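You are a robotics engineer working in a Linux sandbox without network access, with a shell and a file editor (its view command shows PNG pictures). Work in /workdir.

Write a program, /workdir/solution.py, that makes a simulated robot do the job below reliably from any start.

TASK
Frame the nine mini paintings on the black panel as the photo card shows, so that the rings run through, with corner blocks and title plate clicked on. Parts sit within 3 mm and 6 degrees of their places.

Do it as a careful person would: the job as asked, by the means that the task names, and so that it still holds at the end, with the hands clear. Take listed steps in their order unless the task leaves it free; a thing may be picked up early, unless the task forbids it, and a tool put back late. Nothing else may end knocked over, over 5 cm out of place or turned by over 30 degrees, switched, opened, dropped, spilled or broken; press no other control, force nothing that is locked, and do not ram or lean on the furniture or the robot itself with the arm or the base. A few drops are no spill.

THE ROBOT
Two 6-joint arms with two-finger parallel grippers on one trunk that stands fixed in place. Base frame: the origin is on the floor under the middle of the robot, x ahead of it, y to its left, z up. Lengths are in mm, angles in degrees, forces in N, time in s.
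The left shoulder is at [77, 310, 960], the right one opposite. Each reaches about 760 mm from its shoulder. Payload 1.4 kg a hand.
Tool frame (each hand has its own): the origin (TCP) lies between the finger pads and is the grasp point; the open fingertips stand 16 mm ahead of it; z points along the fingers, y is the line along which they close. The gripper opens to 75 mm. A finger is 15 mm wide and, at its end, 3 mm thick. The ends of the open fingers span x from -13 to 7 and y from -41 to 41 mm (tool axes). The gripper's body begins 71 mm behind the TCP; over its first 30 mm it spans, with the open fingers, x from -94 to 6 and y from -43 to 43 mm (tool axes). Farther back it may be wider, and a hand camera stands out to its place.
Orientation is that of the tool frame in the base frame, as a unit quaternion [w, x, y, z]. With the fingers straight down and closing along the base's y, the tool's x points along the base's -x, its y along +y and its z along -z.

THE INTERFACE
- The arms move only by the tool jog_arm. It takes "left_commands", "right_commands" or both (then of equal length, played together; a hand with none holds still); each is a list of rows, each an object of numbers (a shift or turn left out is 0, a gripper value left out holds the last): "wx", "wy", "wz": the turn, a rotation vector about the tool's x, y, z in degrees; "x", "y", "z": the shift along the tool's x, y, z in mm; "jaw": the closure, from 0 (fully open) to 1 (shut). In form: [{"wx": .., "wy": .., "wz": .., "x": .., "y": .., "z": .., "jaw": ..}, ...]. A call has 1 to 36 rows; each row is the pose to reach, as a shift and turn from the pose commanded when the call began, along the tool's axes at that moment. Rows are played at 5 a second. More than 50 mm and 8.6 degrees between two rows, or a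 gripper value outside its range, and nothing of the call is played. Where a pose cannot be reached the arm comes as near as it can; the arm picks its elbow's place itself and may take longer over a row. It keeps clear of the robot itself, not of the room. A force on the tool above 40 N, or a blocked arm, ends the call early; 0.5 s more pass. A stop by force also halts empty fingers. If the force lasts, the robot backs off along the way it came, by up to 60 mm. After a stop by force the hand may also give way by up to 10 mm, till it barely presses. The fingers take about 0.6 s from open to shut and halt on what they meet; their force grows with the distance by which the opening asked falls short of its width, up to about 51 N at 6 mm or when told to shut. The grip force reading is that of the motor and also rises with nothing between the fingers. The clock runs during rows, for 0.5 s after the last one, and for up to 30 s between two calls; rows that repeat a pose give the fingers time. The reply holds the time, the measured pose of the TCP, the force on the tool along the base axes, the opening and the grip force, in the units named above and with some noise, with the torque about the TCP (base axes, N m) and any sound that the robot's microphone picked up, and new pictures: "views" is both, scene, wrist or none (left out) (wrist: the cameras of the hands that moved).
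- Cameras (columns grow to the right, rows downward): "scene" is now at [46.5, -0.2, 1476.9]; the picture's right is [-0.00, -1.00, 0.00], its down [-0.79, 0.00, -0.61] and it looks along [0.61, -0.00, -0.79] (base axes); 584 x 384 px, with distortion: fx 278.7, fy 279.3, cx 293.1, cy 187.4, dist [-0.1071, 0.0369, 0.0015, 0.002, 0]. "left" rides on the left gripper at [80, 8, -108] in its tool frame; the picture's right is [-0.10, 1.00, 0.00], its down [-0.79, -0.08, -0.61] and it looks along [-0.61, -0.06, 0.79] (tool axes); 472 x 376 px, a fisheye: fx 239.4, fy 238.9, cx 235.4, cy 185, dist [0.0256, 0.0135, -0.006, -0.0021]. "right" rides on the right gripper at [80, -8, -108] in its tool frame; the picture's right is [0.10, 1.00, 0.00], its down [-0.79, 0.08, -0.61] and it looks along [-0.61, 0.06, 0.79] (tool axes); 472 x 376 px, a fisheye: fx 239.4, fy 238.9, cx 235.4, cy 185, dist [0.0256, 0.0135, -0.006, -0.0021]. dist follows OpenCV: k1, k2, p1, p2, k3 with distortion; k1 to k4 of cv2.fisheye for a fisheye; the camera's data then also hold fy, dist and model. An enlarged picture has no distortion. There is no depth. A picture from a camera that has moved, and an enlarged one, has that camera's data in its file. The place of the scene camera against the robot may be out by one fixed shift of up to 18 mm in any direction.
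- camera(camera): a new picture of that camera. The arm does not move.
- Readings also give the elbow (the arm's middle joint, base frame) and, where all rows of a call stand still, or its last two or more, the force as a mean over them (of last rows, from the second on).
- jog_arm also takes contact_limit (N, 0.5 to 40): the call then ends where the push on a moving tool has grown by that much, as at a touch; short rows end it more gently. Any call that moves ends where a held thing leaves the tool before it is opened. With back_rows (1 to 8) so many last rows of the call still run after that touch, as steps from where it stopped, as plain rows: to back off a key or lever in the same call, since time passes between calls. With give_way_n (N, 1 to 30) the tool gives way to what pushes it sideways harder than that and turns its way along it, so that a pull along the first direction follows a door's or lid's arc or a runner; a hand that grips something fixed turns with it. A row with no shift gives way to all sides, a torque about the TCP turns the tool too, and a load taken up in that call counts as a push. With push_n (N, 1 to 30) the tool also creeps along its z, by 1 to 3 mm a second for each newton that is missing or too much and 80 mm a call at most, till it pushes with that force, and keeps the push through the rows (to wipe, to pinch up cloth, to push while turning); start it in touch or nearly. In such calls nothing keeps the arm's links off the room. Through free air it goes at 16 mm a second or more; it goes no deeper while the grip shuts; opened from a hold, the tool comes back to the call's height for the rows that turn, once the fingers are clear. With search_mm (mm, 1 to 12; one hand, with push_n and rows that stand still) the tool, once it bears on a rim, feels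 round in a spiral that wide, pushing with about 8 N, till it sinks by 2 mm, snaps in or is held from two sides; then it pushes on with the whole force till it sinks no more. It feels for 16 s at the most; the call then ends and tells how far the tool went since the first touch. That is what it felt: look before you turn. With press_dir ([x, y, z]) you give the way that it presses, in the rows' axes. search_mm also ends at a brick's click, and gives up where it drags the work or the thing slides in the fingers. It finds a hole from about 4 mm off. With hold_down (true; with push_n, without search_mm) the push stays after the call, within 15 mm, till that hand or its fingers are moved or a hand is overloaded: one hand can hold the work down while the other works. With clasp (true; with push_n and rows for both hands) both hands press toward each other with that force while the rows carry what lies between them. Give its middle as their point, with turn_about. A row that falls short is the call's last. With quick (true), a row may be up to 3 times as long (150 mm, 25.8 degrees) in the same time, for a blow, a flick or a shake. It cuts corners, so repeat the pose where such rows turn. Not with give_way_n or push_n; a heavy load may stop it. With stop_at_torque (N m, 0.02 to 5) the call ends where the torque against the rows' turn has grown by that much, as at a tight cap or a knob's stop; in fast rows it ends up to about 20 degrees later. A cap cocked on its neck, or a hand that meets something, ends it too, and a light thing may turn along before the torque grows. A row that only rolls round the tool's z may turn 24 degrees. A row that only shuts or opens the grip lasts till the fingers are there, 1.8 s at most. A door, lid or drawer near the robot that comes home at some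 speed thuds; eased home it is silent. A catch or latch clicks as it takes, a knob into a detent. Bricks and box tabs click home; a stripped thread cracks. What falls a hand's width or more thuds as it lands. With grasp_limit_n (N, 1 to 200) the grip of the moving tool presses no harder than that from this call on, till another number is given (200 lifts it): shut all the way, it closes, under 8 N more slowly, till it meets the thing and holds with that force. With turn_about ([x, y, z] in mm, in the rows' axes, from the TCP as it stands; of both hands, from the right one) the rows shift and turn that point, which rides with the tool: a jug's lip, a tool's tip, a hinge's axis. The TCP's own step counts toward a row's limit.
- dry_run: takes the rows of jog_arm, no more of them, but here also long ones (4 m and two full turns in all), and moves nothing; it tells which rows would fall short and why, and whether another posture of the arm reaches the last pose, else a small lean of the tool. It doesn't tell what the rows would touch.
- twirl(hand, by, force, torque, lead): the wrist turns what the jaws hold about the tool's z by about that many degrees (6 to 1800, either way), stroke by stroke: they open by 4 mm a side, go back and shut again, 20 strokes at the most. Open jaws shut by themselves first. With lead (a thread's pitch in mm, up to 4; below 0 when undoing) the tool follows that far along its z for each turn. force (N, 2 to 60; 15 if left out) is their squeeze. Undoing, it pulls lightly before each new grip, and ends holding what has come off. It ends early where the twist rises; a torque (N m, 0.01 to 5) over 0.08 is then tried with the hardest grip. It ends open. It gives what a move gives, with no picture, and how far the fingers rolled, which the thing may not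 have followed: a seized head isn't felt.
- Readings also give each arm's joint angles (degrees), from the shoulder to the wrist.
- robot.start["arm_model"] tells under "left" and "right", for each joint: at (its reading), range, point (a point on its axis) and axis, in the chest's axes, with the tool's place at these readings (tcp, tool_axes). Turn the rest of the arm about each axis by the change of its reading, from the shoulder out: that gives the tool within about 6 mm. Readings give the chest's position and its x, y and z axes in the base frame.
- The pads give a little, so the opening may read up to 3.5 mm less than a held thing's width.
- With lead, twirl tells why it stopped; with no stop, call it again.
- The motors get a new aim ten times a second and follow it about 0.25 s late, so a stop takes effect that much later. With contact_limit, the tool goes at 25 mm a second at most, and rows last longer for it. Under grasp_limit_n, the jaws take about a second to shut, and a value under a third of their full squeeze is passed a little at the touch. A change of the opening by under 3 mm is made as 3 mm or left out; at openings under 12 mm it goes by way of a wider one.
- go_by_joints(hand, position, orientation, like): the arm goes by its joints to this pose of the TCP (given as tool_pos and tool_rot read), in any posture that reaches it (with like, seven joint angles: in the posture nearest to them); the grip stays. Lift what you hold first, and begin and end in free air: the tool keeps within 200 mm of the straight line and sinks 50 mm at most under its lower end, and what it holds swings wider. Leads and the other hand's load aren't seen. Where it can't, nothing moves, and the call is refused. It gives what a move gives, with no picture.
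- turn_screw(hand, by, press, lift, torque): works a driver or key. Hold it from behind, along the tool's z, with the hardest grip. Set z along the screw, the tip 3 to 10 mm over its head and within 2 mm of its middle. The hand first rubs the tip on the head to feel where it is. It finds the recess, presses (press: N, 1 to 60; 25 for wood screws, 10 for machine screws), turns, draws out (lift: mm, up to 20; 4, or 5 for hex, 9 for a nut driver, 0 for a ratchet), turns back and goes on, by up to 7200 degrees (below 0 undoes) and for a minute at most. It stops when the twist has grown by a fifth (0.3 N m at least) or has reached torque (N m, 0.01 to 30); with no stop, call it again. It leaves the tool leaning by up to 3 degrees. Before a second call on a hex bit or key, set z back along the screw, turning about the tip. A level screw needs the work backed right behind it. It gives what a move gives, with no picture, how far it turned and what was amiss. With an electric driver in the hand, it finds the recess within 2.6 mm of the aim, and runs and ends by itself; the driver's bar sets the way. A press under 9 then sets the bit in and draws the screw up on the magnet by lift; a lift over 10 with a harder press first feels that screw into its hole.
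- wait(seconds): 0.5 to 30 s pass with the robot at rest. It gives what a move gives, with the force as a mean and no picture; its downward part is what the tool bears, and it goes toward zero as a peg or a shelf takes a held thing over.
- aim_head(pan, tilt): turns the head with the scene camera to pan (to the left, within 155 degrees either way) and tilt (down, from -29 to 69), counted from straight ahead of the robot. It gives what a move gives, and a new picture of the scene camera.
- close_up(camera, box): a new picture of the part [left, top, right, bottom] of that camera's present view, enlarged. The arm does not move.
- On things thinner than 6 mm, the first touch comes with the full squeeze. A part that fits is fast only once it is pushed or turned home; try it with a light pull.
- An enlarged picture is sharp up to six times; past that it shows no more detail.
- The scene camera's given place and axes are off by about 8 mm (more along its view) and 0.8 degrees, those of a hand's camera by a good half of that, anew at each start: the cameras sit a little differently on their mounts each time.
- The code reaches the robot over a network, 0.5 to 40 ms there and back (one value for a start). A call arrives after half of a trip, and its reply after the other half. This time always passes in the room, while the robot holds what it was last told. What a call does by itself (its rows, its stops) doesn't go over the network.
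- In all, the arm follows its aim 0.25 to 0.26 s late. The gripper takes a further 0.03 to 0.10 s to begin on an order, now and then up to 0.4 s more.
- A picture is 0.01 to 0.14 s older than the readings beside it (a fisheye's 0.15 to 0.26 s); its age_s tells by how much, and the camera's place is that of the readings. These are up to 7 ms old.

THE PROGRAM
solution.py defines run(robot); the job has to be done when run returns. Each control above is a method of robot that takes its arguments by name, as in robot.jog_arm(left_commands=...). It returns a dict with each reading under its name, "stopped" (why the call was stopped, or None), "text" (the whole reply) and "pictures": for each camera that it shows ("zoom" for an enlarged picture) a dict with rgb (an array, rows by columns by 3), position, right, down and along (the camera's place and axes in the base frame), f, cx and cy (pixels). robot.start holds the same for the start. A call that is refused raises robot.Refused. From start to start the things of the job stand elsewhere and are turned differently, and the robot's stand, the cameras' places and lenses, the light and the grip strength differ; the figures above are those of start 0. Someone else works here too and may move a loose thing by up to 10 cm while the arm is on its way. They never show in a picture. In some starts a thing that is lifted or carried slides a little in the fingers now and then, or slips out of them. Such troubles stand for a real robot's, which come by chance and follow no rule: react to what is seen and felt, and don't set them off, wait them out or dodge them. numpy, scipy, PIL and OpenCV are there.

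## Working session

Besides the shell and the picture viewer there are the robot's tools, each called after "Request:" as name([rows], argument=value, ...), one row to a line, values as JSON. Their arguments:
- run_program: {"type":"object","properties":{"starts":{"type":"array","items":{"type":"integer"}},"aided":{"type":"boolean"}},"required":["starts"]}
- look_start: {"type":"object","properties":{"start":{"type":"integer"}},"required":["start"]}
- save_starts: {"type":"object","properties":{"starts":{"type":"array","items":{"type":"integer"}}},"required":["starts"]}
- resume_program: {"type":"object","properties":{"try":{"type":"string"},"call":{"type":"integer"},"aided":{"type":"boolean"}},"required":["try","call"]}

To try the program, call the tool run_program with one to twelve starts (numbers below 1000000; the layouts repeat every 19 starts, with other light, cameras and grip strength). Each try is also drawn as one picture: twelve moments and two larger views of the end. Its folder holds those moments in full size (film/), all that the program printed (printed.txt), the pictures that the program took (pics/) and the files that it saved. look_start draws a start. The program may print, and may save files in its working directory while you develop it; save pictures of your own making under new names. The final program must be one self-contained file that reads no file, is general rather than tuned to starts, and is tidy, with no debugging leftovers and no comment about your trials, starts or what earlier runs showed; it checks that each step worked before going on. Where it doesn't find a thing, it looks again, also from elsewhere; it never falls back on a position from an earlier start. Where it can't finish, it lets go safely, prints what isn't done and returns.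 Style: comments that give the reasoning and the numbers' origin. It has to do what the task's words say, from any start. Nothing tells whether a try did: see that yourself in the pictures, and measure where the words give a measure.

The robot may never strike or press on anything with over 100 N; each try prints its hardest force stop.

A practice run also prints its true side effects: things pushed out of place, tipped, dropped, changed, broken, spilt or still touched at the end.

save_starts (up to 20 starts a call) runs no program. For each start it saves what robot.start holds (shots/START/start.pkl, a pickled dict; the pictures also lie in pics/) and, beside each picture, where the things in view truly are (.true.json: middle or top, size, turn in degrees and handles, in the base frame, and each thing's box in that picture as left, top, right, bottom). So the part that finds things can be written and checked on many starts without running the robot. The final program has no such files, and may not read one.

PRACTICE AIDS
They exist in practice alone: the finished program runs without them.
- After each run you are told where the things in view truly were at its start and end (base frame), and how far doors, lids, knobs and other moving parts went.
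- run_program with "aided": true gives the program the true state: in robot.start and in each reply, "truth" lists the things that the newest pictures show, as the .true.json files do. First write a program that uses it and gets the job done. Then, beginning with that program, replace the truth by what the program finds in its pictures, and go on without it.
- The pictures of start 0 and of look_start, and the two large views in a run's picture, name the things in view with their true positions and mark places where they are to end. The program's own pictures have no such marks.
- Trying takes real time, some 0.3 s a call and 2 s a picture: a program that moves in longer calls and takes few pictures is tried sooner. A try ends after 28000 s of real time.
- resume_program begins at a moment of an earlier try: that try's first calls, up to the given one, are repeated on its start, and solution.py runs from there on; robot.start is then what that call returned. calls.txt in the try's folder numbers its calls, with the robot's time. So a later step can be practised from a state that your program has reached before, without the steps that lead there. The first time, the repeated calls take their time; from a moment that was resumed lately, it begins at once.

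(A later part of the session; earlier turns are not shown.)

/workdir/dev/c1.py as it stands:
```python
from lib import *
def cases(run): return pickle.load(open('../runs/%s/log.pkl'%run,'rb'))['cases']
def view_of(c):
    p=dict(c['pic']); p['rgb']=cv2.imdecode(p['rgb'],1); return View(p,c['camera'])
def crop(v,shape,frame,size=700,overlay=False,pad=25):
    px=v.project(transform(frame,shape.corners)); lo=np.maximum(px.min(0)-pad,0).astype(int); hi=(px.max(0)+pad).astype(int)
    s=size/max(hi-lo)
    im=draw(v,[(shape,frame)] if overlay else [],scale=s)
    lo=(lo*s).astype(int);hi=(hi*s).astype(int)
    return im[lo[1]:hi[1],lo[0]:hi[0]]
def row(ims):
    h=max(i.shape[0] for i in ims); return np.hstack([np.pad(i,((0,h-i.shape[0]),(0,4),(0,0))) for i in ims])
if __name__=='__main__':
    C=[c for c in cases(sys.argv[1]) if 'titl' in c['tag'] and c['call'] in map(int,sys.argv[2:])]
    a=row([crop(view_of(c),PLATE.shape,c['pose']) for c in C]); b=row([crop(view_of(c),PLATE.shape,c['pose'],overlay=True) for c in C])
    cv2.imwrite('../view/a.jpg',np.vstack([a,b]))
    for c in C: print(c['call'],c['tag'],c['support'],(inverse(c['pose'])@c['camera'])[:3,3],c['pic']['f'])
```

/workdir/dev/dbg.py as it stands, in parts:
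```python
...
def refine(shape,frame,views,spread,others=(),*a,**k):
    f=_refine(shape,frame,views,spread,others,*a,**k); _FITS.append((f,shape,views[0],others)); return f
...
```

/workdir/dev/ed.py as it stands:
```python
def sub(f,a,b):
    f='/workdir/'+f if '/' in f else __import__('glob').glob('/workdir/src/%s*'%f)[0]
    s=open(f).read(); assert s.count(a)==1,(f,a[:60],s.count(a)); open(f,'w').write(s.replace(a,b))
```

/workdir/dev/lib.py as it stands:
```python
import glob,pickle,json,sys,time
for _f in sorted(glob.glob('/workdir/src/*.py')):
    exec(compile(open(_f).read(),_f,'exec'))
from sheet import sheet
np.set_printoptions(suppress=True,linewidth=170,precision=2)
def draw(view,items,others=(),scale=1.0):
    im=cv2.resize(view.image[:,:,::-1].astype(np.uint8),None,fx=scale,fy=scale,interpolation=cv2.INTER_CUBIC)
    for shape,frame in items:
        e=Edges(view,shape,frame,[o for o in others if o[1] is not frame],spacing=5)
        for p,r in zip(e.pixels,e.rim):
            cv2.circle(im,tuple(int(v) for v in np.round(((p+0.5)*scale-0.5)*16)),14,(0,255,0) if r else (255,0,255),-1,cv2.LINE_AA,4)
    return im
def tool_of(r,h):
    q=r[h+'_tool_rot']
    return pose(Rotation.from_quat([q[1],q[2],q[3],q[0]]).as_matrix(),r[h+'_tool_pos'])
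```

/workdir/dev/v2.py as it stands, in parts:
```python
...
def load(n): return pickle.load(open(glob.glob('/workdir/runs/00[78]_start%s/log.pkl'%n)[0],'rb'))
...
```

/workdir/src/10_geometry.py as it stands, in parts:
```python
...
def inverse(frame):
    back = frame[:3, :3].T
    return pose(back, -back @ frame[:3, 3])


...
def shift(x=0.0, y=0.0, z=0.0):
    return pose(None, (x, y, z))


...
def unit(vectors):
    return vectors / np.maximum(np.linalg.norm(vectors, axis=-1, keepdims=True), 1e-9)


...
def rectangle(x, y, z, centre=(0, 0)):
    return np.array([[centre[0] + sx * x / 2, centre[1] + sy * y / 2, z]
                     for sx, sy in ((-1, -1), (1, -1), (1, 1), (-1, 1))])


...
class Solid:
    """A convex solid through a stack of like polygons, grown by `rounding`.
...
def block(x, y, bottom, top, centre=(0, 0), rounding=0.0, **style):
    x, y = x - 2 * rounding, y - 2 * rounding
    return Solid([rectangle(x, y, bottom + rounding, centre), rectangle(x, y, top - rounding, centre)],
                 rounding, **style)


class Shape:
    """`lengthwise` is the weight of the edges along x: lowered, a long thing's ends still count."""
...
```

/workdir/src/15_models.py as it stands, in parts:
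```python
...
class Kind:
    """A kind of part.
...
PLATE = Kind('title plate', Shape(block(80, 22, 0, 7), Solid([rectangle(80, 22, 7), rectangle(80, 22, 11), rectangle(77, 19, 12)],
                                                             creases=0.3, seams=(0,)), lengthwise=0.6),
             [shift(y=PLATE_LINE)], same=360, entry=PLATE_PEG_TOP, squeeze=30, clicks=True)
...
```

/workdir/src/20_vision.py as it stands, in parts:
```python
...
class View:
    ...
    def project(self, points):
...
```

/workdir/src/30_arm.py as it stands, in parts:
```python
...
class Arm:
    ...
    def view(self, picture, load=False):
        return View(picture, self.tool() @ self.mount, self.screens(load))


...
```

```bash
cd /workdir/dev; cat > c3.py <<'E'
from c1 import *
A=pickle.load(open('plates.pkl','rb'))
sel=[('013_start38',858),('016_start39',52),('016_start52',184),('016_start52',189),('016_start50',71),('013_start40',76),('016_start47',180)]
C=[c for c in A if (c['run'],c['call']) in sel]
a=row([crop(view_of(c),PLATE.shape,c['pose'],600,pad=35) for c in C]); b=row([crop(view_of(c),PLATE.shape,c['pose'],600,True,pad=35) for c in C])
cv2.imwrite('../view/a.jpg',np.vstack([a,b])); print(a.shape,[(c['run'],c['call']) for c in C])
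E
python3 c3.py; sed -n 95,244p ../src/10_geometry.py; cat ../src/40_card.py
```

```text
(600, 2446, 3) [('013_start38', 858), ('013_start40', 76), ('016_start39', 52), ('016_start47', 180), ('016_start50', 71), ('016_start52', 184), ('016_start52', 189)]

def rectangle(x, y, z, centre=(0, 0)):
    return np.array([[centre[0] + sx * x / 2, centre[1] + sy * y / 2, z]
                     for sx, sy in ((-1, -1), (1, -1), (1, 1), (-1, 1))])


def circle(diameter, z, centre=(0, 0), corners=12):
    angles = np.arange(corners) * 2 * np.pi / corners
    # The polygon is drawn to the circle's area, so that it is not seen smaller.
    radius = diameter / 2 / math.sqrt(np.sinc(2 / corners))
    return np.column_stack([centre[0] + radius * np.cos(angles),
                            centre[1] + radius * np.sin(angles), np.full(corners, z)])


class Solid:
    """A convex solid through a stack of like polygons, grown by `rounding`.

    `weight` and `creases` tell how much its outline and its inner edges count in
    a fit; `seams` names the polygons where it only joins another solid.
    """

    def __init__(self, rings, rounding=0.0, creases=0.5, weight=1.0, seams=()):
        self.rings, self.seams, self.corners = rings, seams, np.vstack(rings)
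        self.rounding, self.creases, self.weight = rounding, creases, weight
        n, top = len(rings[0]), len(rings) - 1
        faces = [list(range(n)), list(range(top * n, top * n + n))]
        faces += [[k * n + i, k * n + (i + 1) % n, (k + 1) * n + (i + 1) % n, (k + 1) * n + i]
                  for k in range(top) for i in range(n)]
        self.middle = self.corners.mean(axis=0)
        self.radius = np.linalg.norm(self.corners - self.middle, axis=1).max() + rounding
        planes, sides = [], {}
        for index, face in enumerate(faces):
            points = self.corners[face]
            normal = unit(np.cross(points, np.roll(points, -1, axis=0)).sum(axis=0))
            if normal @ (points[0] - self.middle) < 0:
                normal = -normal
            planes.append([*normal, (points @ normal).max() + rounding])
            for a, b in zip(face, face[1:] + face[:1]):
                sides.setdefault((min(a, b), max(a, b)), []).append(index)
        self.planes = np.array(planes)
        self.edges = np.array([[*ends, *both] for ends, both in sides.items()
                               if ends[0] // n != ends[1] // n or ends[0] // n not in seams])

    def distance(self, points):
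        """Lower bound of the distance to the solid; below zero inside it."""
        return (points @ self.planes[:, :3].T - self.planes[:, 3]).max(axis=1)

    def crossed(self, eye, points, margin):
        """Which lines of sight from the eye to the points run through the solid."""
        ahead = (points - eye) @ self.planes[:, :3].T
        room = self.planes[:, 3] + margin - self.planes[:, :3] @ eye
        share = room / np.where(np.abs(ahead) < 1e-9, 1e-9, ahead)
        enter = np.where(ahead <= -1e-9, share, 0).max(axis=1)
        leave = np.where(ahead > -1e-9, share, 1).min(axis=1)
        return enter < leave

    def moved(self, frame, weight):
        return Solid([transform(frame, ring) for ring in self.rings], self.rounding, self.creases, weight, self.seams)

    def hull(self):
        """Corners of the solid with its rounding."""
        return self.corners + self.rounding * np.sign(self.corners - self.middle)


def block(x, y, bottom, top, centre=(0, 0), rounding=0.0, **style):
    x, y = x - 2 * rounding, y - 2 * rounding
    return Solid([rectangle(x, y, bottom + rounding, centre), rectangle(x, y, top - rounding, centre)],
                 rounding, **style)


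class Shape:
    """`lengthwise` is the weight of the edges along x: lowered, a long thing's ends still count."""

    def __init__(self, *solids, lengthwise=1.0):
        self.solids = solids
        self.corners = np.vstack([s.hull() for s in solids])
        self.middles = np.array([s.middle for s in solids])
        self.radii = np.array([s.radius for s in solids])
        self.ends = np.vstack([s.corners[s.edges[:, :2]] for s in solids])
        self.sides = np.vstack([s.planes[s.edges[:, 2:]] for s in solids])
        self.owners = np.repeat(np.arange(len(solids)), [len(s.edges) for s in solids])
        self.style = np.array([[s.rounding, s.creases, s.weight] for s in solids])[self.owners]
        self.style[np.abs(unit(self.ends[:, 1] - self.ends[:, 0])[:, 0]) > 0.9, 2] *= lengthwise

    def distance(self, points, beyond=30.0):
        """Distance of each point to the shape, cut off at `beyond`."""
        result = np.full(len(points), beyond)
        low, high = points.min(axis=0), points.max(axis=0)
        gaps = np.linalg.norm(self.middles - np.clip(self.middles, low, high), axis=1) - self.radii
        for index in np.flatnonzero(gaps < beyond):
            result = np.minimum(result, self.solids[index].distance(points))
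        return result

    def hides(self, eye, points, margin, owners=None):
        """Which points the shape hides from the eye. No solid hides the points that it owns."""
        result = np.zeros(len(points), bool)
        rays, offsets = unit(points - eye), self.middles - eye
        miss = (offsets ** 2).sum(axis=1) - np.maximum(rays @ offsets.T, 0) ** 2
        near = miss < (self.radii + 2 * abs(margin)) ** 2
        if owners is not None:
            near[np.arange(len(points)), owners] = False
        for index in np.flatnonzero(near.any(axis=0)):
            some = np.flatnonzero(near[:, index])
            result[some] |= self.solids[index].crossed(eye, points[some], margin)
        return result

    def skin(self, spacing):
        """Points along all edges."""
        points = []
        for solid in self.solids:
            for a, b in solid.hull()[solid.edges[:, :2]]:
                points.append(np.linspace(a, b, math.ceil(length(b - a) / spacing) + 1))
        return np.unique(np.vstack(points).round(3), axis=0)

    def edges_seen(self, eye, spacing):
        """Points on the edges that face the eye, `spacing` radians apart.

        Gives the points, the edges' directions, their weights, whether they
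        belong to a solid's outline, and the direction out of that solid.
        """
        middles = self.ends.mean(axis=1)
        sight = unit(eye - middles)
        facing = np.einsum('ijk,ik->ij', self.sides[:, :, :3], sight)
        outline = (facing > 0).sum(axis=1) == 1
        # A crease is only told from the outline while both of its faces are some
        # way from edge-on, and only shows where they meet at a good angle.
        bend = (self.sides[:, 0, :3] * self.sides[:, 1, :3]).sum(axis=1)
        crease = (facing > 0.12).all(axis=1) & (bend < 0.9) & (self.style[:, 1] > 0)
        keep = np.flatnonzero((outline | crease) & (self.style[:, 2] > 0))
        spans = self.ends[keep, 1] - self.ends[keep, 0]
        seen = (np.linalg.norm(np.cross(spans, sight[keep]), axis=1)
                / np.linalg.norm(eye - middles[keep], axis=1))
        counts = np.clip(np.round(seen / spacing), seen > spacing / 5, 80).astype(int)
        which = np.repeat(np.arange(len(keep)), counts)
        shares = (np.arange(len(which)) - np.repeat(np.cumsum(counts) - counts, counts) + 0.5) / counts[which]
        edge = keep[which]
        points = self.ends[edge, 0] + shares[:, None] * spans[which]
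        along = unit(spans[which])
        between = unit(self.sides[edge, :, :3].sum(axis=1))
        across = unit(np.cross(along, eye - points))
        across *= np.sign((across * between).sum(axis=1, keepdims=True) + 1e-9)
        rim = outline[edge]
        points += self.style[edge, :1] * np.where(rim[:, None], across, between)
        weights = self.style[edge, 2] * np.where(rim, 1, self.style[edge, 1])
        free = np.ones(len(points), bool)
        if len(self.solids) > 1:
            free = ~self.hides(eye, points + 0.3 * across + 0.6 * unit(eye - points), 0.0, self.owners[edge])
        return points[free], along[free], weights[free], rim[free], across[free]


# ----------------------------------------------------------------------------
# Colours, and the photo card.
# ----------------------------------------------------------------------------

def tints(colours, grey):
    """Redness, yellowness and lightness against a grey, as logarithms, so that shade tells little."""
    red, green, blue = np.moveaxis(np.log((np.maximum(colours, 0) + 10) / (np.asarray(grey) + 10)), -1, 0)
    return red - green, green - blue, (red + green + blue) / 3


def ramp(values, low, high):
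    return np.clip((values - low) / (high - low), 0, 1)


def standardised(values):
    return unit((values - values.mean()).ravel())


class Card:
    """The photo card: a drawing of the finished panel, in the panel's own proportions."""

    DRAWING = np.array([[-128.0, 128, 0], [128, 128, 0], [128, -160, 0], [-128, -160, 0]])
    FOOT = np.array([0, -176.0, 0])  # the white margin below the drawing is 16 wide

    def __init__(self, view, frame):
        # `frame` lays the drawing at full size on the lines of sight through it.
        self.frame, self.eye = frame, view.camera[:3, 3]
        self.white = np.median(view.flat(frame @ shift(y=136), 200, 6, 3), axis=(0, 1))
        self.cells = [self.hues(view.flat(frame @ shift(*seat[:2, 3]), 44, 44, 4), self.white)
                      for seat in PAINTING.seats]
        self.title = self.script(view, frame @ PLATE.seats[0], 66, 12)

    @classmethod
    def find(cls, view):
        """The dark quadrilateral that has nine coloured cells with black between them, or None."""
        grey = np.log(cv2.GaussianBlur(view.image, (0, 0), 0.7).mean(axis=2) + 10)
        lens = np.array([[view.f, 0, view.centre[0]], [0, view.f, view.centre[1]], [0, 0, 1]])
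        ticks = np.abs((np.arange(-94, 96, 4) + PITCH / 2) % PITCH - PITCH / 2) < 25
        pattern = standardised(np.outer(ticks, ticks).astype(float))
        best, found = 0.6, None
        for level in np.linspace(*np.percentile(grey, (1, 80)), 14):
            for contour in cv2.findContours(np.uint8(grey < level), cv2.RETR_LIST, cv2.CHAIN_APPROX_SIMPLE)[0]:
                corners = cv2.approxPolyDP(cv2.convexHull(contour), 4, True)[:, 0].astype(float)
                if len(corners) != 4 or cv2.contourArea(contour) < (0.12 * view.f) ** 2:
                    continue
                corners = corners[np.argsort(np.arctan2(*(corners - corners.mean(axis=0)).T[::-1]))]
                _, vector, place = cv2.solvePnP(cls.DRAWING, corners, lens, None, flags=cv2.SOLVEPNP_SQPNP)
                frame = view.camera @ pose(cv2.Rodrigues(vector)[0], place[:, 0])
                likeness = pattern @ standardised(np.log(view.flat(frame, 192, 192, 4).max(axis=2) + 10))
                if likeness > best:
                    best, found = likeness, frame
        return None if found is None else cls(view, found)

    def obstacle(self, level):
        """The card and the room behind it, where its stand is. Its foot is on the table."""
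        foot = transform(self.frame, self.FOOT)
        scale = (self.eye[2] - level) / (self.eye[2] - foot[2])
        size = 320 * scale
        frame = pose(self.frame[:3, :3], self.eye + scale * (foot - self.eye))
        return Shape(block(size + 8, size + 8, -40, 4, (0, size / 2))), frame

    @staticmethod
    def hues(colours, grey):
        """Hue as a direction, which glare leaves alone; white and grey are the third axis."""
        red, yellow, _ = tints(colours, grey)
        return unit(np.dstack([red, yellow, np.full_like(red, 0.25)]))

    def likeness(self, view, frame, grey):
        """How like a painting's face is to each cell, for each quarter turn of its frame."""
        face = self.hues(view.flat(frame @ shift(z=PAINTING.size[2]), 44, 44, 4), grey)
        return np.array([[(cell * np.rot90(face, -k)).sum(axis=2).mean() for k in range(4)] for cell in self.cells])

    @staticmethod
    def script(view, frame, width, height):
        """Dark strokes of about a millimetre, without the shade of their ground."""
        grey = np.float32(np.log(view.flat(frame, width, height, 0.5).mean(axis=2) + 10))
        return cv2.GaussianBlur(grey, (0, 0), 6) - cv2.GaussianBlur(grey, (0, 0), 1)

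    def title_match(self, view, frame):
        """How like the plate's title is to the card's: about 0.8 the right way round, else 0.4."""
        face = self.script(view, frame @ shift(z=PLATE.size[2]), 76, 18)
        return max(cv2.matchTemplate(face, cv2.resize(self.title, None, fx=scale, fy=scale), cv2.TM_CCOEFF_NORMED).max()
                   for scale in (0.95, 0.98, 1.01, 1.04, 1.07))
```

View /workdir/view/a.jpg

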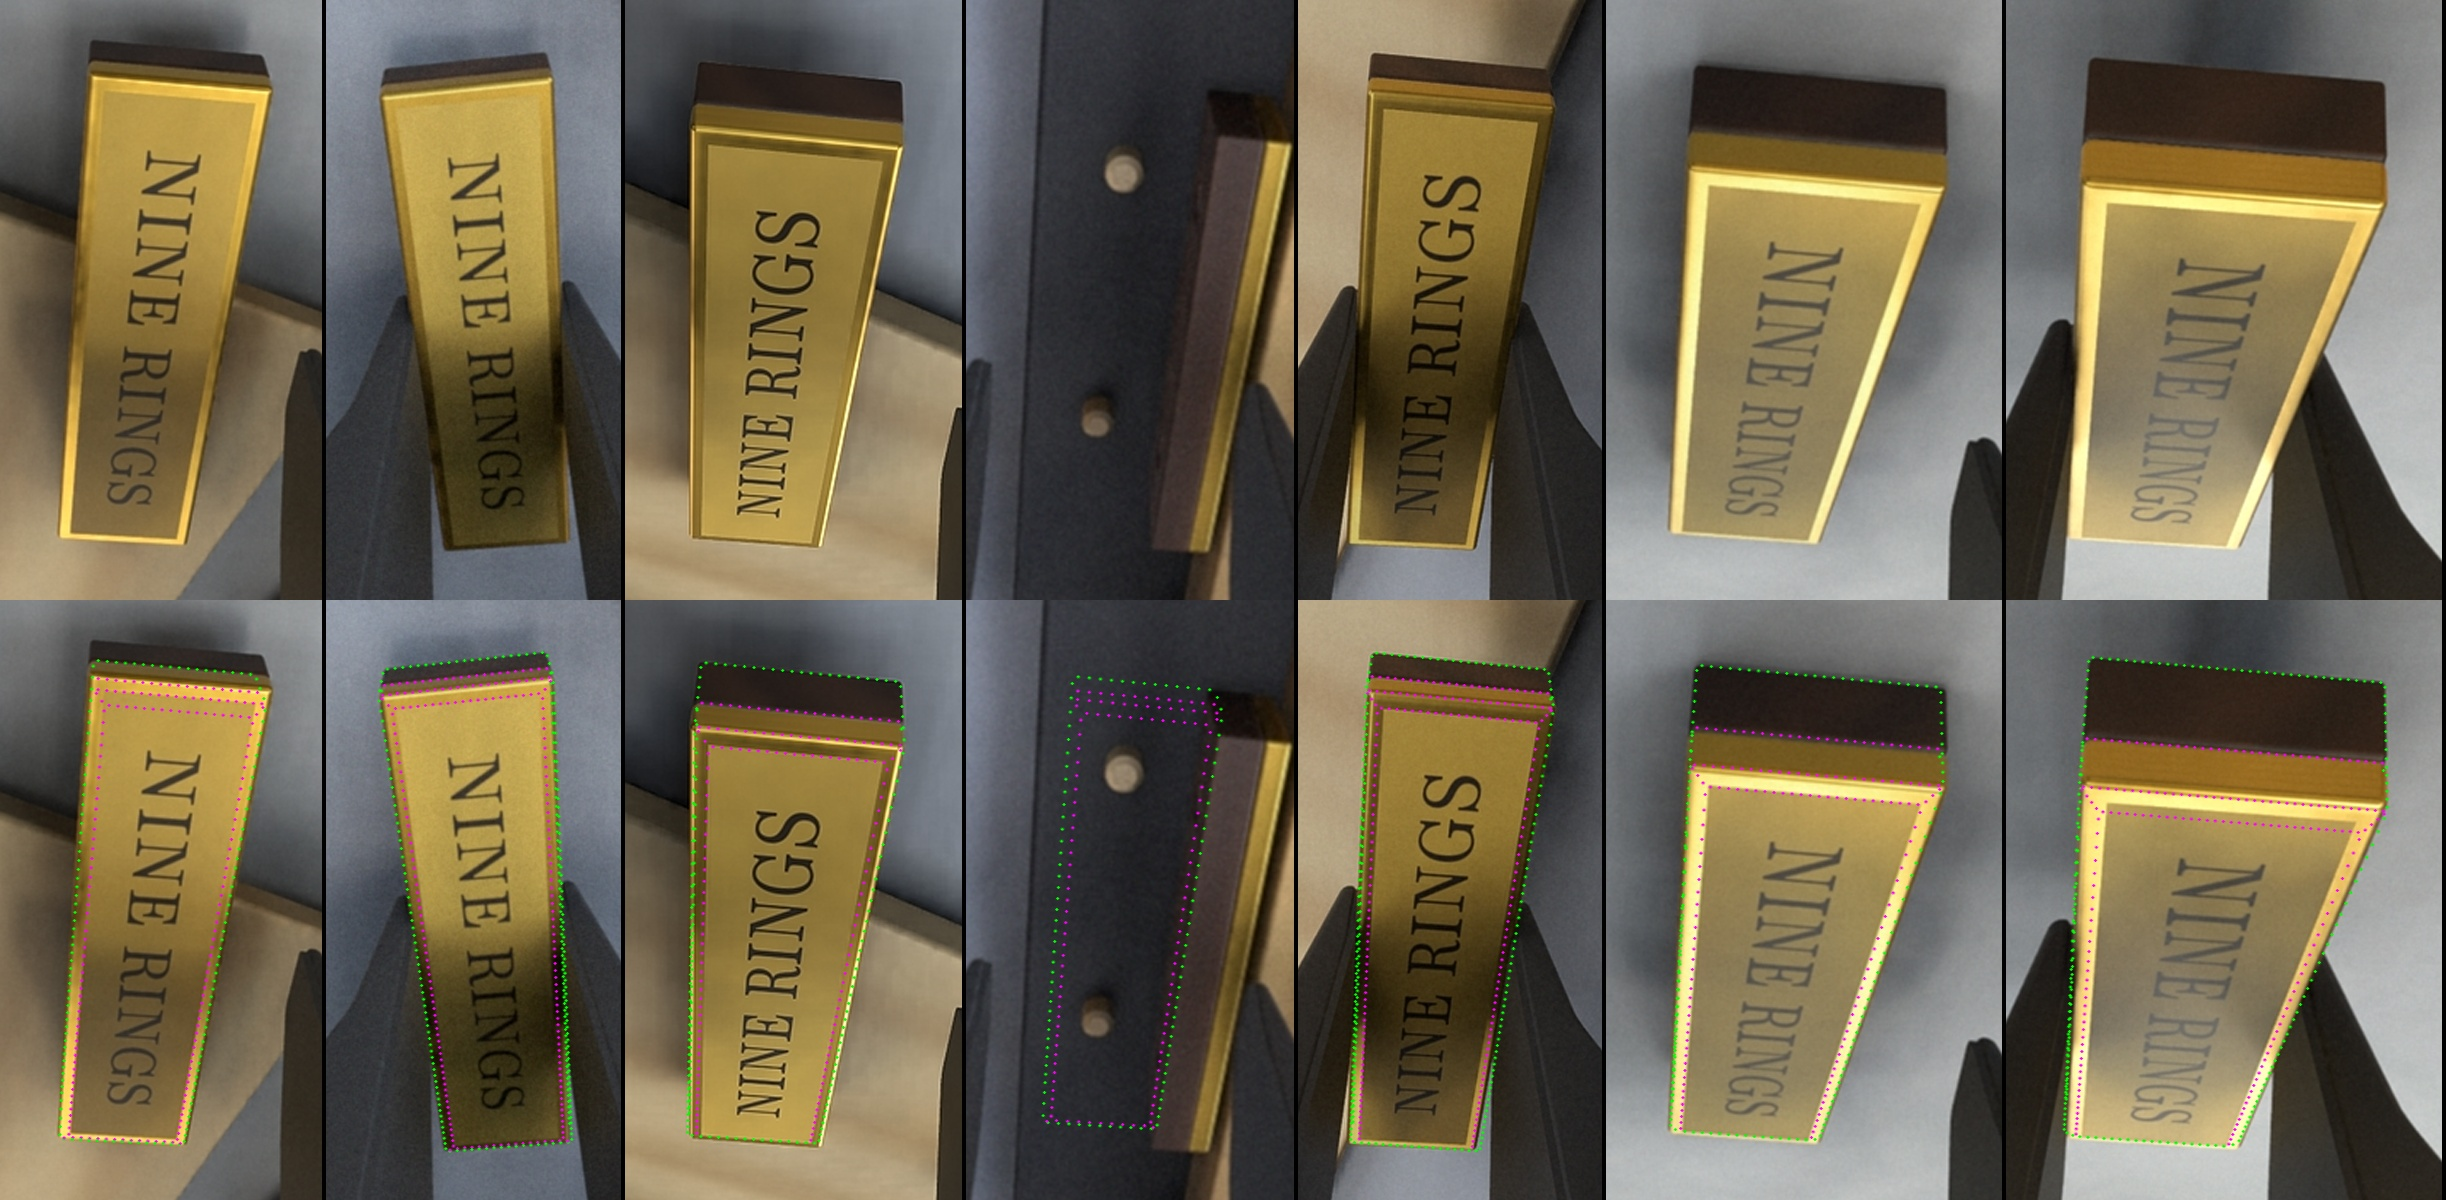

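```bash
cd /workdir/dev; cat ed.py; cat > e1.py <<'E'
from ed import sub
sub('10','''    """`lengthwise` is the weight of the edges along x: lowered, a long thing's ends still count."""

    def __init__(self, *solids, lengthwise=1.0):
        self.solids = solids
''','''    """Solids that belong together.

    `lengthwise` is the weight of the edges along x: lowered, a long thing's ends still
    count. `hue` is a mix of red, green and blue of which it has more than all around it.
    """

    def __init__(self, *solids, lengthwise=1.0, hue=None):
        self.solids, self.hue = solids, hue
''')
sub('20','''        self.pixels = view.project(self.points)
''','''        self.hue, self.pixels = shape.hue, view.project(self.points)
''')
sub('20','''        change = np.linalg.norm(colours[:, 2:] - colours[:, :-2], axis=2)
''','''        drops = colours[:, :-2] - colours[:, 2:]
        change = np.linalg.norm(drops, axis=2) if self.hue is None else np.maximum(drops @ self.hue, 0)
''')
sub('15','''# The title plate is a bevelled slab of brass on a dark base.
PLATE = Kind('title plate', Shape(block(80, 22, 0, 7), Solid([rectangle(80, 22, 7), rectangle(80, 22, 11), rectangle(77, 19, 12)],
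                                                             creases=0.3, seams=(0,)), lengthwise=0.6),
''','''# The title plate is a slab of brass on a dark base. Its label and its gleams make edges 2 mm
# inside its outline, so only the brass counts, where its yellow ends.
PLATE = Kind('title plate', Shape(block(80, 22, 0, 7.5, weight=0), block(80, 22, 7.5, 12, rounding=0.6, creases=0),
                                  lengthwise=0.6, hue=(0, 0.6, -0.6)),
''')
E
python3 e1.py; cat > c4.py <<'E'
from c1 import *
A=[c for c in pickle.load(open('plates.pkl','rb')) if c['support']>0.5]
ims=[]
for c in A:
    v=view_of(c)
    # screens
    if c['tag']!='titl' or True:
        pass
    ray=unit(c['pose'][:3,3]-v.camera[:3,3]); out=[]
    for d in (0,-6,6):
        st=shift(*ray*d)@c['pose']
        f=refine(PLATE.shape,st,[v],[9,9,9,.5,1.5,3],reaches=(10,5,3,3),prior=st)
        out.append(f)
    f=max(out,key=lambda f:f.support); c['new']=f.pose
    print(c['run'][4:],c['call'],c['tag'][:1],'%.2f'%c['support'],*['%.2f%s'%(f.support,(inverse(c['pose'])@f.pose)[:3,3].round(1)) for f in out])
pickle.dump(A,open('plates2.pkl','wb'))
sel=[('013_start38',858),('016_start39',52),('016_start52',184),('016_start50',71),('013_start40',76),('016_start47',143),('016_start47',161),('016_start47',165)]
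C=[c for c in A if (c['run'],c['call']) in sel]
cv2.imwrite('../view/a.jpg',row([crop(view_of(c),PLATE.shape,c['new'],500,True,pad=25) for c in C]))
E
python3 c4.py
```

```text
def sub(f,a,b):
    f='/workdir/'+f if '/' in f else __import__('glob').glob('/workdir/src/%s*'%f)[0]
    s=open(f).read(); assert s.count(a)==1,(f,a[:60],s.count(a)); open(f,'w').write(s.replace(a,b))
start38 852 t 0.78 0.72[ 2.   0.4 -2.6] 0.63[ 0.6  0.3 -1.7] 0.72[ 2.   0.4 -2.6]
start38 855 t 0.80 0.65[-1.9 -0.4  2.6] 0.65[-1.9 -0.4  2.6] 0.65[-1.9 -0.4  2.5]
start38 858 t 0.81 0.68[-2.4 -0.4  2.7] 0.68[-2.4 -0.4  2.7] 0.68[-2.3 -0.4  2.6]
start38 861 t 0.83 0.67[-1.7 -0.1  1.7] 0.67[-1.8 -0.1  1.7] 0.67[-1.7 -0.1  1.7]
start38 866 h 0.73 0.59[-1.8 -0.1  1.4] 0.59[-1.8 -0.1  1.4] 0.59[-1.8 -0.1  1.4]
start38 869 h 0.72 0.65[-2.1 -0.1  1.8] 0.64[-2.1 -0.1  1.8] 0.64[-2.1 -0.1  1.7]
start38 875 t 0.77 0.66[-1.1 -0.1 -1.8] 0.66[-1.1 -0.1 -1.7] 0.65[-1.2 -0.1 -1.9]
start38 878 t 0.83 0.63[-1.1 -0.2 -1.8] 0.60[-0.2 -0.  -1.4] 0.63[-1.2 -0.2 -1.8]
start38 883 h 0.83 0.52[-0.1 -0.3 -1. ] 0.52[-0.1 -0.3 -1. ] 0.52[-1.1 -0.4 -1.4]
start38 887 h 0.72 0.55[-1.4 -0.3 -1.6] 0.55[-1.4 -0.3 -1.5] 0.55[-1.5 -0.3 -1.7]
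start38 890 h 0.69 0.52[-1.5 -0.4 -1.7] 0.52[-1.5 -0.3 -1.6] 0.52[-1.6 -0.4 -1.8]
start38 893 h 0.73 0.57[-1.6 -0.3 -1.8] 0.57[-1.5 -0.3 -1.7] 0.56[-1.6 -0.4 -1.9]
start38 896 h 0.70 0.54[-1.6 -0.4 -1.8] 0.54[-1.5 -0.3 -1.7] 0.54[-1.6 -0.4 -1.8]
start38 899 h 0.69 0.55[-1.8 -0.4 -2. ] 0.55[-1.7 -0.4 -1.9] 0.55[-1.8 -0.4 -2.1]
start38 903 i 0.79 0.64[-1.6 -0.1 -2. ] 0.65[-1.5 -0.2 -1.9] 0.64[-1.6 -0.1 -2. ]
start40 68 t 0.76 0.64[ 1.5 -0.  -2.5] 0.64[ 1.4 -0.  -2.5] 0.64[ 1.5 -0.  -2.6]
start40 71 t 0.76 0.62[-1.3 -0.1  0.6] 0.62[-1.4 -0.1  0.7] 0.61[-1.3 -0.1  0.6]
start40 76 h 0.78 0.47[ 1.5 -0.1 -2.2] 0.45[ 0.4 -0.1 -1.7] 0.47[ 1.5 -0.1 -2.2]
start40 79 h 0.67 0.59[ 1.3 -0.1 -1.7] 0.59[ 1.2 -0.  -1.6] 0.59[ 1.3 -0.1 -1.8]
start40 82 h 0.65 0.56[ 1.3 -0.1 -1.8] 0.56[ 1.3 -0.1 -1.7] 0.56[ 1.4 -0.1 -1.9]
start40 85 h 0.68 0.54[ 1.4 -0.1 -1.8] 0.54[ 1.3 -0.1 -1.8] 0.54[ 1.4 -0.1 -1.9]
start40 89 i 0.76 0.75[ 1.3 -0.1 -1.9] 0.75[ 1.3 -0.1 -1.8] 0.74[ 1.3 -0.1 -1.9]
start39 34 t 0.83 0.56[ 0.4 -0.1 -0.4] 0.56[ 0.5 -0.  -0.3] 0.53[-1.1  0.3 -1.2]
start39 37 t 0.81 0.47[ 0.8 -0.2  0.7] 0.47[ 0.8 -0.2  0.7] 0.43[-1.  -0.1 -0.2]
start39 49 t 0.87 0.62[ 0.3 -0.  -0.5] 0.62[ 0.3 -0.  -0.5] 0.54[-1.8  0.2 -1. ]
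start39 52 t 0.82 0.61[ 1.3 -0.1  0.9] 0.61[ 1.4 -0.1  0.9] 0.49[-1.1  0.1  0.9]
start39 57 h 0.77 0.53[ 0.6 -0.1 -0.3] 0.53[ 0.6 -0.1 -0.3] 0.43[-2.1 -0.1 -0.9]
start39 60 h 0.61 0.50[-1.5  0.  -0.7] 0.44[ 0.8  0.1 -0.1] 0.50[-1.6  0.  -0.8]
start39 63 h 0.73 0.52[-1.8  0.1 -0.4] 0.42[0.6 0.1 0.2] 0.52[-2.   0.1 -0.6]
start39 66 h 0.71 0.53[-1.8  0.1 -0.4] 0.43[0.6 0.1 0.2] 0.53[-2.   0.1 -0.6]
start39 69 h 0.70 0.51[-1.9  0.1 -0.5] 0.42[0.5 0.1 0.2] 0.51[-2.1  0.1 -0.7]
start39 72 h 0.75 0.53[-2.   0.1 -0.5] 0.53[-1.7  0.1 -0.4] 0.52[-2.2  0.1 -0.7]
start39 76 i 0.78 0.62[-3.2 -0.2 -2.1] 0.62[-3.1 -0.2 -2. ] 0.62[-3.3 -0.2 -2.2]
start47 137 t 0.83 0.75[1.  0.1 1.4] 0.75[1.  0.1 1.4] 0.75[1.  0.1 1.4]
start47 140 t 0.79 0.67[0.6 0.2 2.3] 0.67[0.6 0.2 2.4] 0.67[0.6 0.2 2.3]
start47 143 t 0.80 0.69[0.6 0.2 2.3] 0.69[0.6 0.2 2.3] 0.69[0.6 0.2 2.3]
start47 148 h 0.74 0.55[2.1 0.1 2.3] 0.55[2.1 0.1 2.4] 0.55[2.1 0.1 2.3]
start47 152 h 0.73 0.47[1.7 0.  1.8] 0.62[2.7 0.1 2.8] 0.47[1.6 0.  1.7]
start47 155 h 0.70 0.61[2.7 0.1 2.9] 0.61[2.8 0.1 2.9] 0.61[2.7 0.1 2.8]
start47 158 h 0.73 0.61[2.7 0.1 2.9] 0.61[2.8 0.1 3. ] 0.61[2.7 0.1 2.8]
start47 161 h 0.72 0.59[2.8 0.1 3. ] 0.59[2.8 0.1 3.1] 0.59[2.8 0.1 3. ]
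start47 165 i 0.78 0.71[3.  0.5 4.2] 0.71[3.  0.5 4.3] 0.71[3.  0.5 4.2]
start50 60 t 0.84 0.52[-0.5 -0.7 -1.7] 0.51[-0.5 -0.7 -1.6] 0.52[-0.6 -0.7 -1.7]
start50 63 t 0.77 0.44[-0.3 -0.6 -1.2] 0.44[-0.2 -0.6 -1.1] 0.45[-0.3 -0.6 -1.3]
start50 66 t 0.77 0.46[-0.3 -0.6 -1.1] 0.46[-0.2 -0.6 -1. ] 0.46[-0.3 -0.6 -1.2]
start50 71 h 0.81 0.42[-0.4  0.3 -1.2] 0.42[-0.4  0.3 -1.2] 0.42[-0.5  0.3 -1.3]
start50 74 h 0.69 0.47[-1.8  0.3 -1.8] 0.47[-1.8  0.3 -1.7] 0.47[-1.9  0.3 -1.9]
start50 77 h 0.64 0.51[-1.9  0.2 -2. ] 0.51[-1.9  0.2 -1.9] 0.51[-2.   0.2 -2.1]
start50 80 h 0.71 0.49[-1.8  0.3 -1.6] 0.49[-1.8  0.3 -1.5] 0.49[-1.9  0.3 -1.7]
start50 84 i 0.76 0.59[-2.  -0.1 -2.4] 0.59[-2.  -0.1 -2.3] 0.59[-2.  -0.1 -2.5]
start52 181 t 0.83 0.71[-1.1 -0.   0.7] 0.71[-1.2 -0.   0.7] 0.71[-1.1 -0.   0.7]
start52 184 t 0.80 0.66[-1.  -0.1  0.5] 0.66[-1.  -0.1  0.6] 0.66[-1.  -0.1  0.5]
start52 189 h 0.75 0.59[ 2.2  0.3 -1.4] 0.59[ 2.2  0.3 -1.4] 0.59[ 2.2  0.3 -1.4]
start52 192 h 0.73 0.47[-0.1  0.1 -0.3] 0.47[-0.1  0.1 -0.3] 0.47[-0.   0.1 -0.4]
start52 199 t 0.77 0.34[ 0.6  0.3 -0. ] 0.34[0.6 0.3 0.1] 0.32[-0.9  0.1 -1.4]
start52 202 t 0.73 0.30[1.4 0.4 1. ] 0.30[1.4 0.4 1. ] 0.30[1.4 0.4 0.9]
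start52 208 h 0.83 0.26[-0.4 -0.1 -1.5] 0.26[-0.4 -0.1 -1.4] 0.25[-1.8 -0.2 -2.3]
start52 211 h 0.72 0.51[-1.1 -0.  -1.7] 0.51[-1.1 -0.  -1.6] 0.51[-1.2 -0.  -1.7]
start52 214 h 0.71 0.51[-1.3 -0.1 -1.8] 0.51[-1.2 -0.1 -1.7] 0.51[-1.3 -0.1 -1.8]
start52 218 h 0.73 0.49[-1.5 -0.2 -2.1] 0.49[-1.5 -0.2 -2. ] 0.49[-1.6 -0.2 -2.2]
start52 222 i 0.74 0.56[-1.2 -0.1 -1.9] 0.57[-1.1 -0.1 -1.8] 0.56[-1.2 -0.1 -1.9]
```

View /workdir/view/a.jpg

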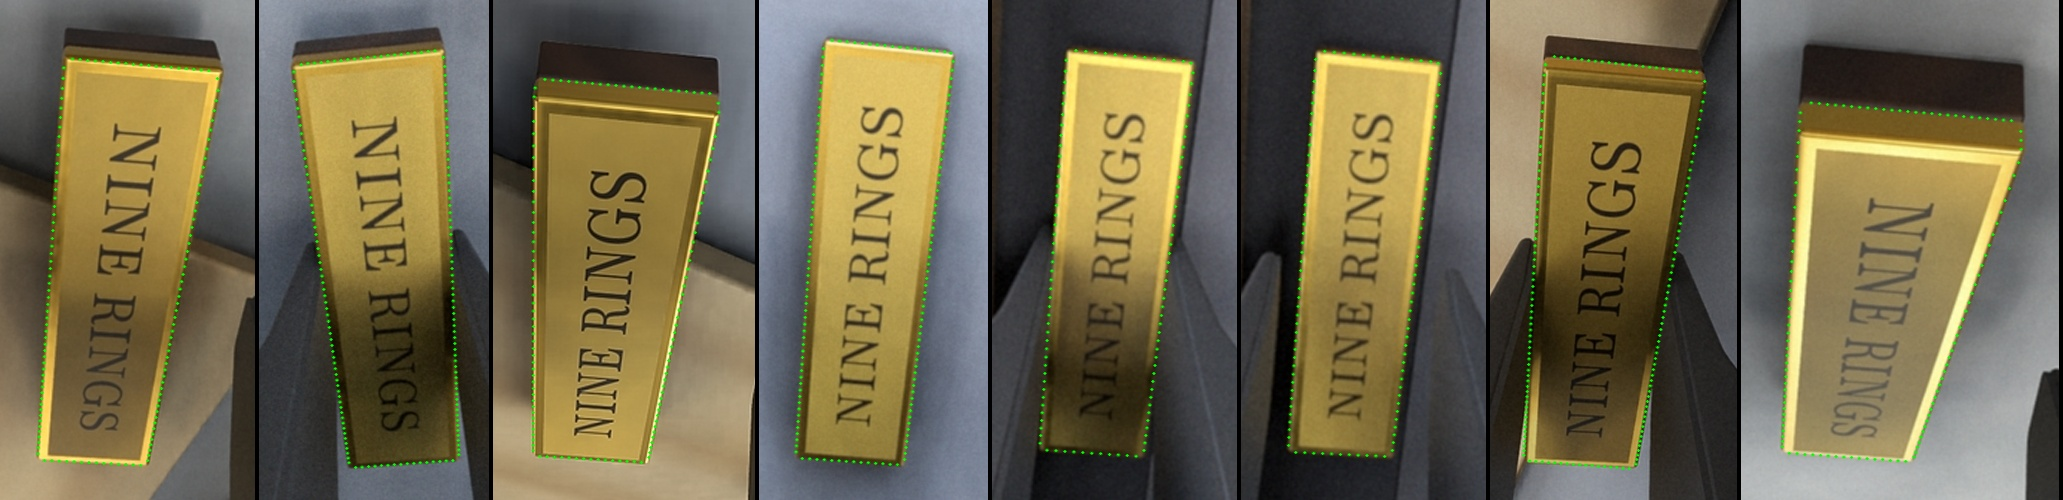

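```bash
cd /workdir/dev; cat > c5.py <<'E'
from c1 import *
A=[c for c in pickle.load(open('plates.pkl','rb')) if c['support']>0.5]
sel=[('013_start38',858),('016_start39',52),('016_start39',72),('016_start52',202),('016_start52',208),('016_start52',218),('016_start50',71),('013_start40',76),('016_start47',161)]
C=[c for c in A if (c['run'],c['call']) in sel]
rows=[]
for mode in range(3):
    ims=[]
    for c in C:
        v=view_of(c); I=v.image
        if mode==1: v.image=np.clip(60+110*np.log((I[...,1:2]+20)/(I[...,2:3]+20)),0,255).repeat(3,2)
        if mode==2: v.image=np.clip(60+1.3*(I[...,1:2]-I[...,2:3]),0,255).repeat(3,2)
        ims.append(crop(v,PLATE.shape,c['pose'],450,False,pad=15))
    rows.append(row(ims))
cv2.imwrite('../view/a.jpg',np.vstack(rows))
E
python3 c5.py
```

```text
(no output)
```

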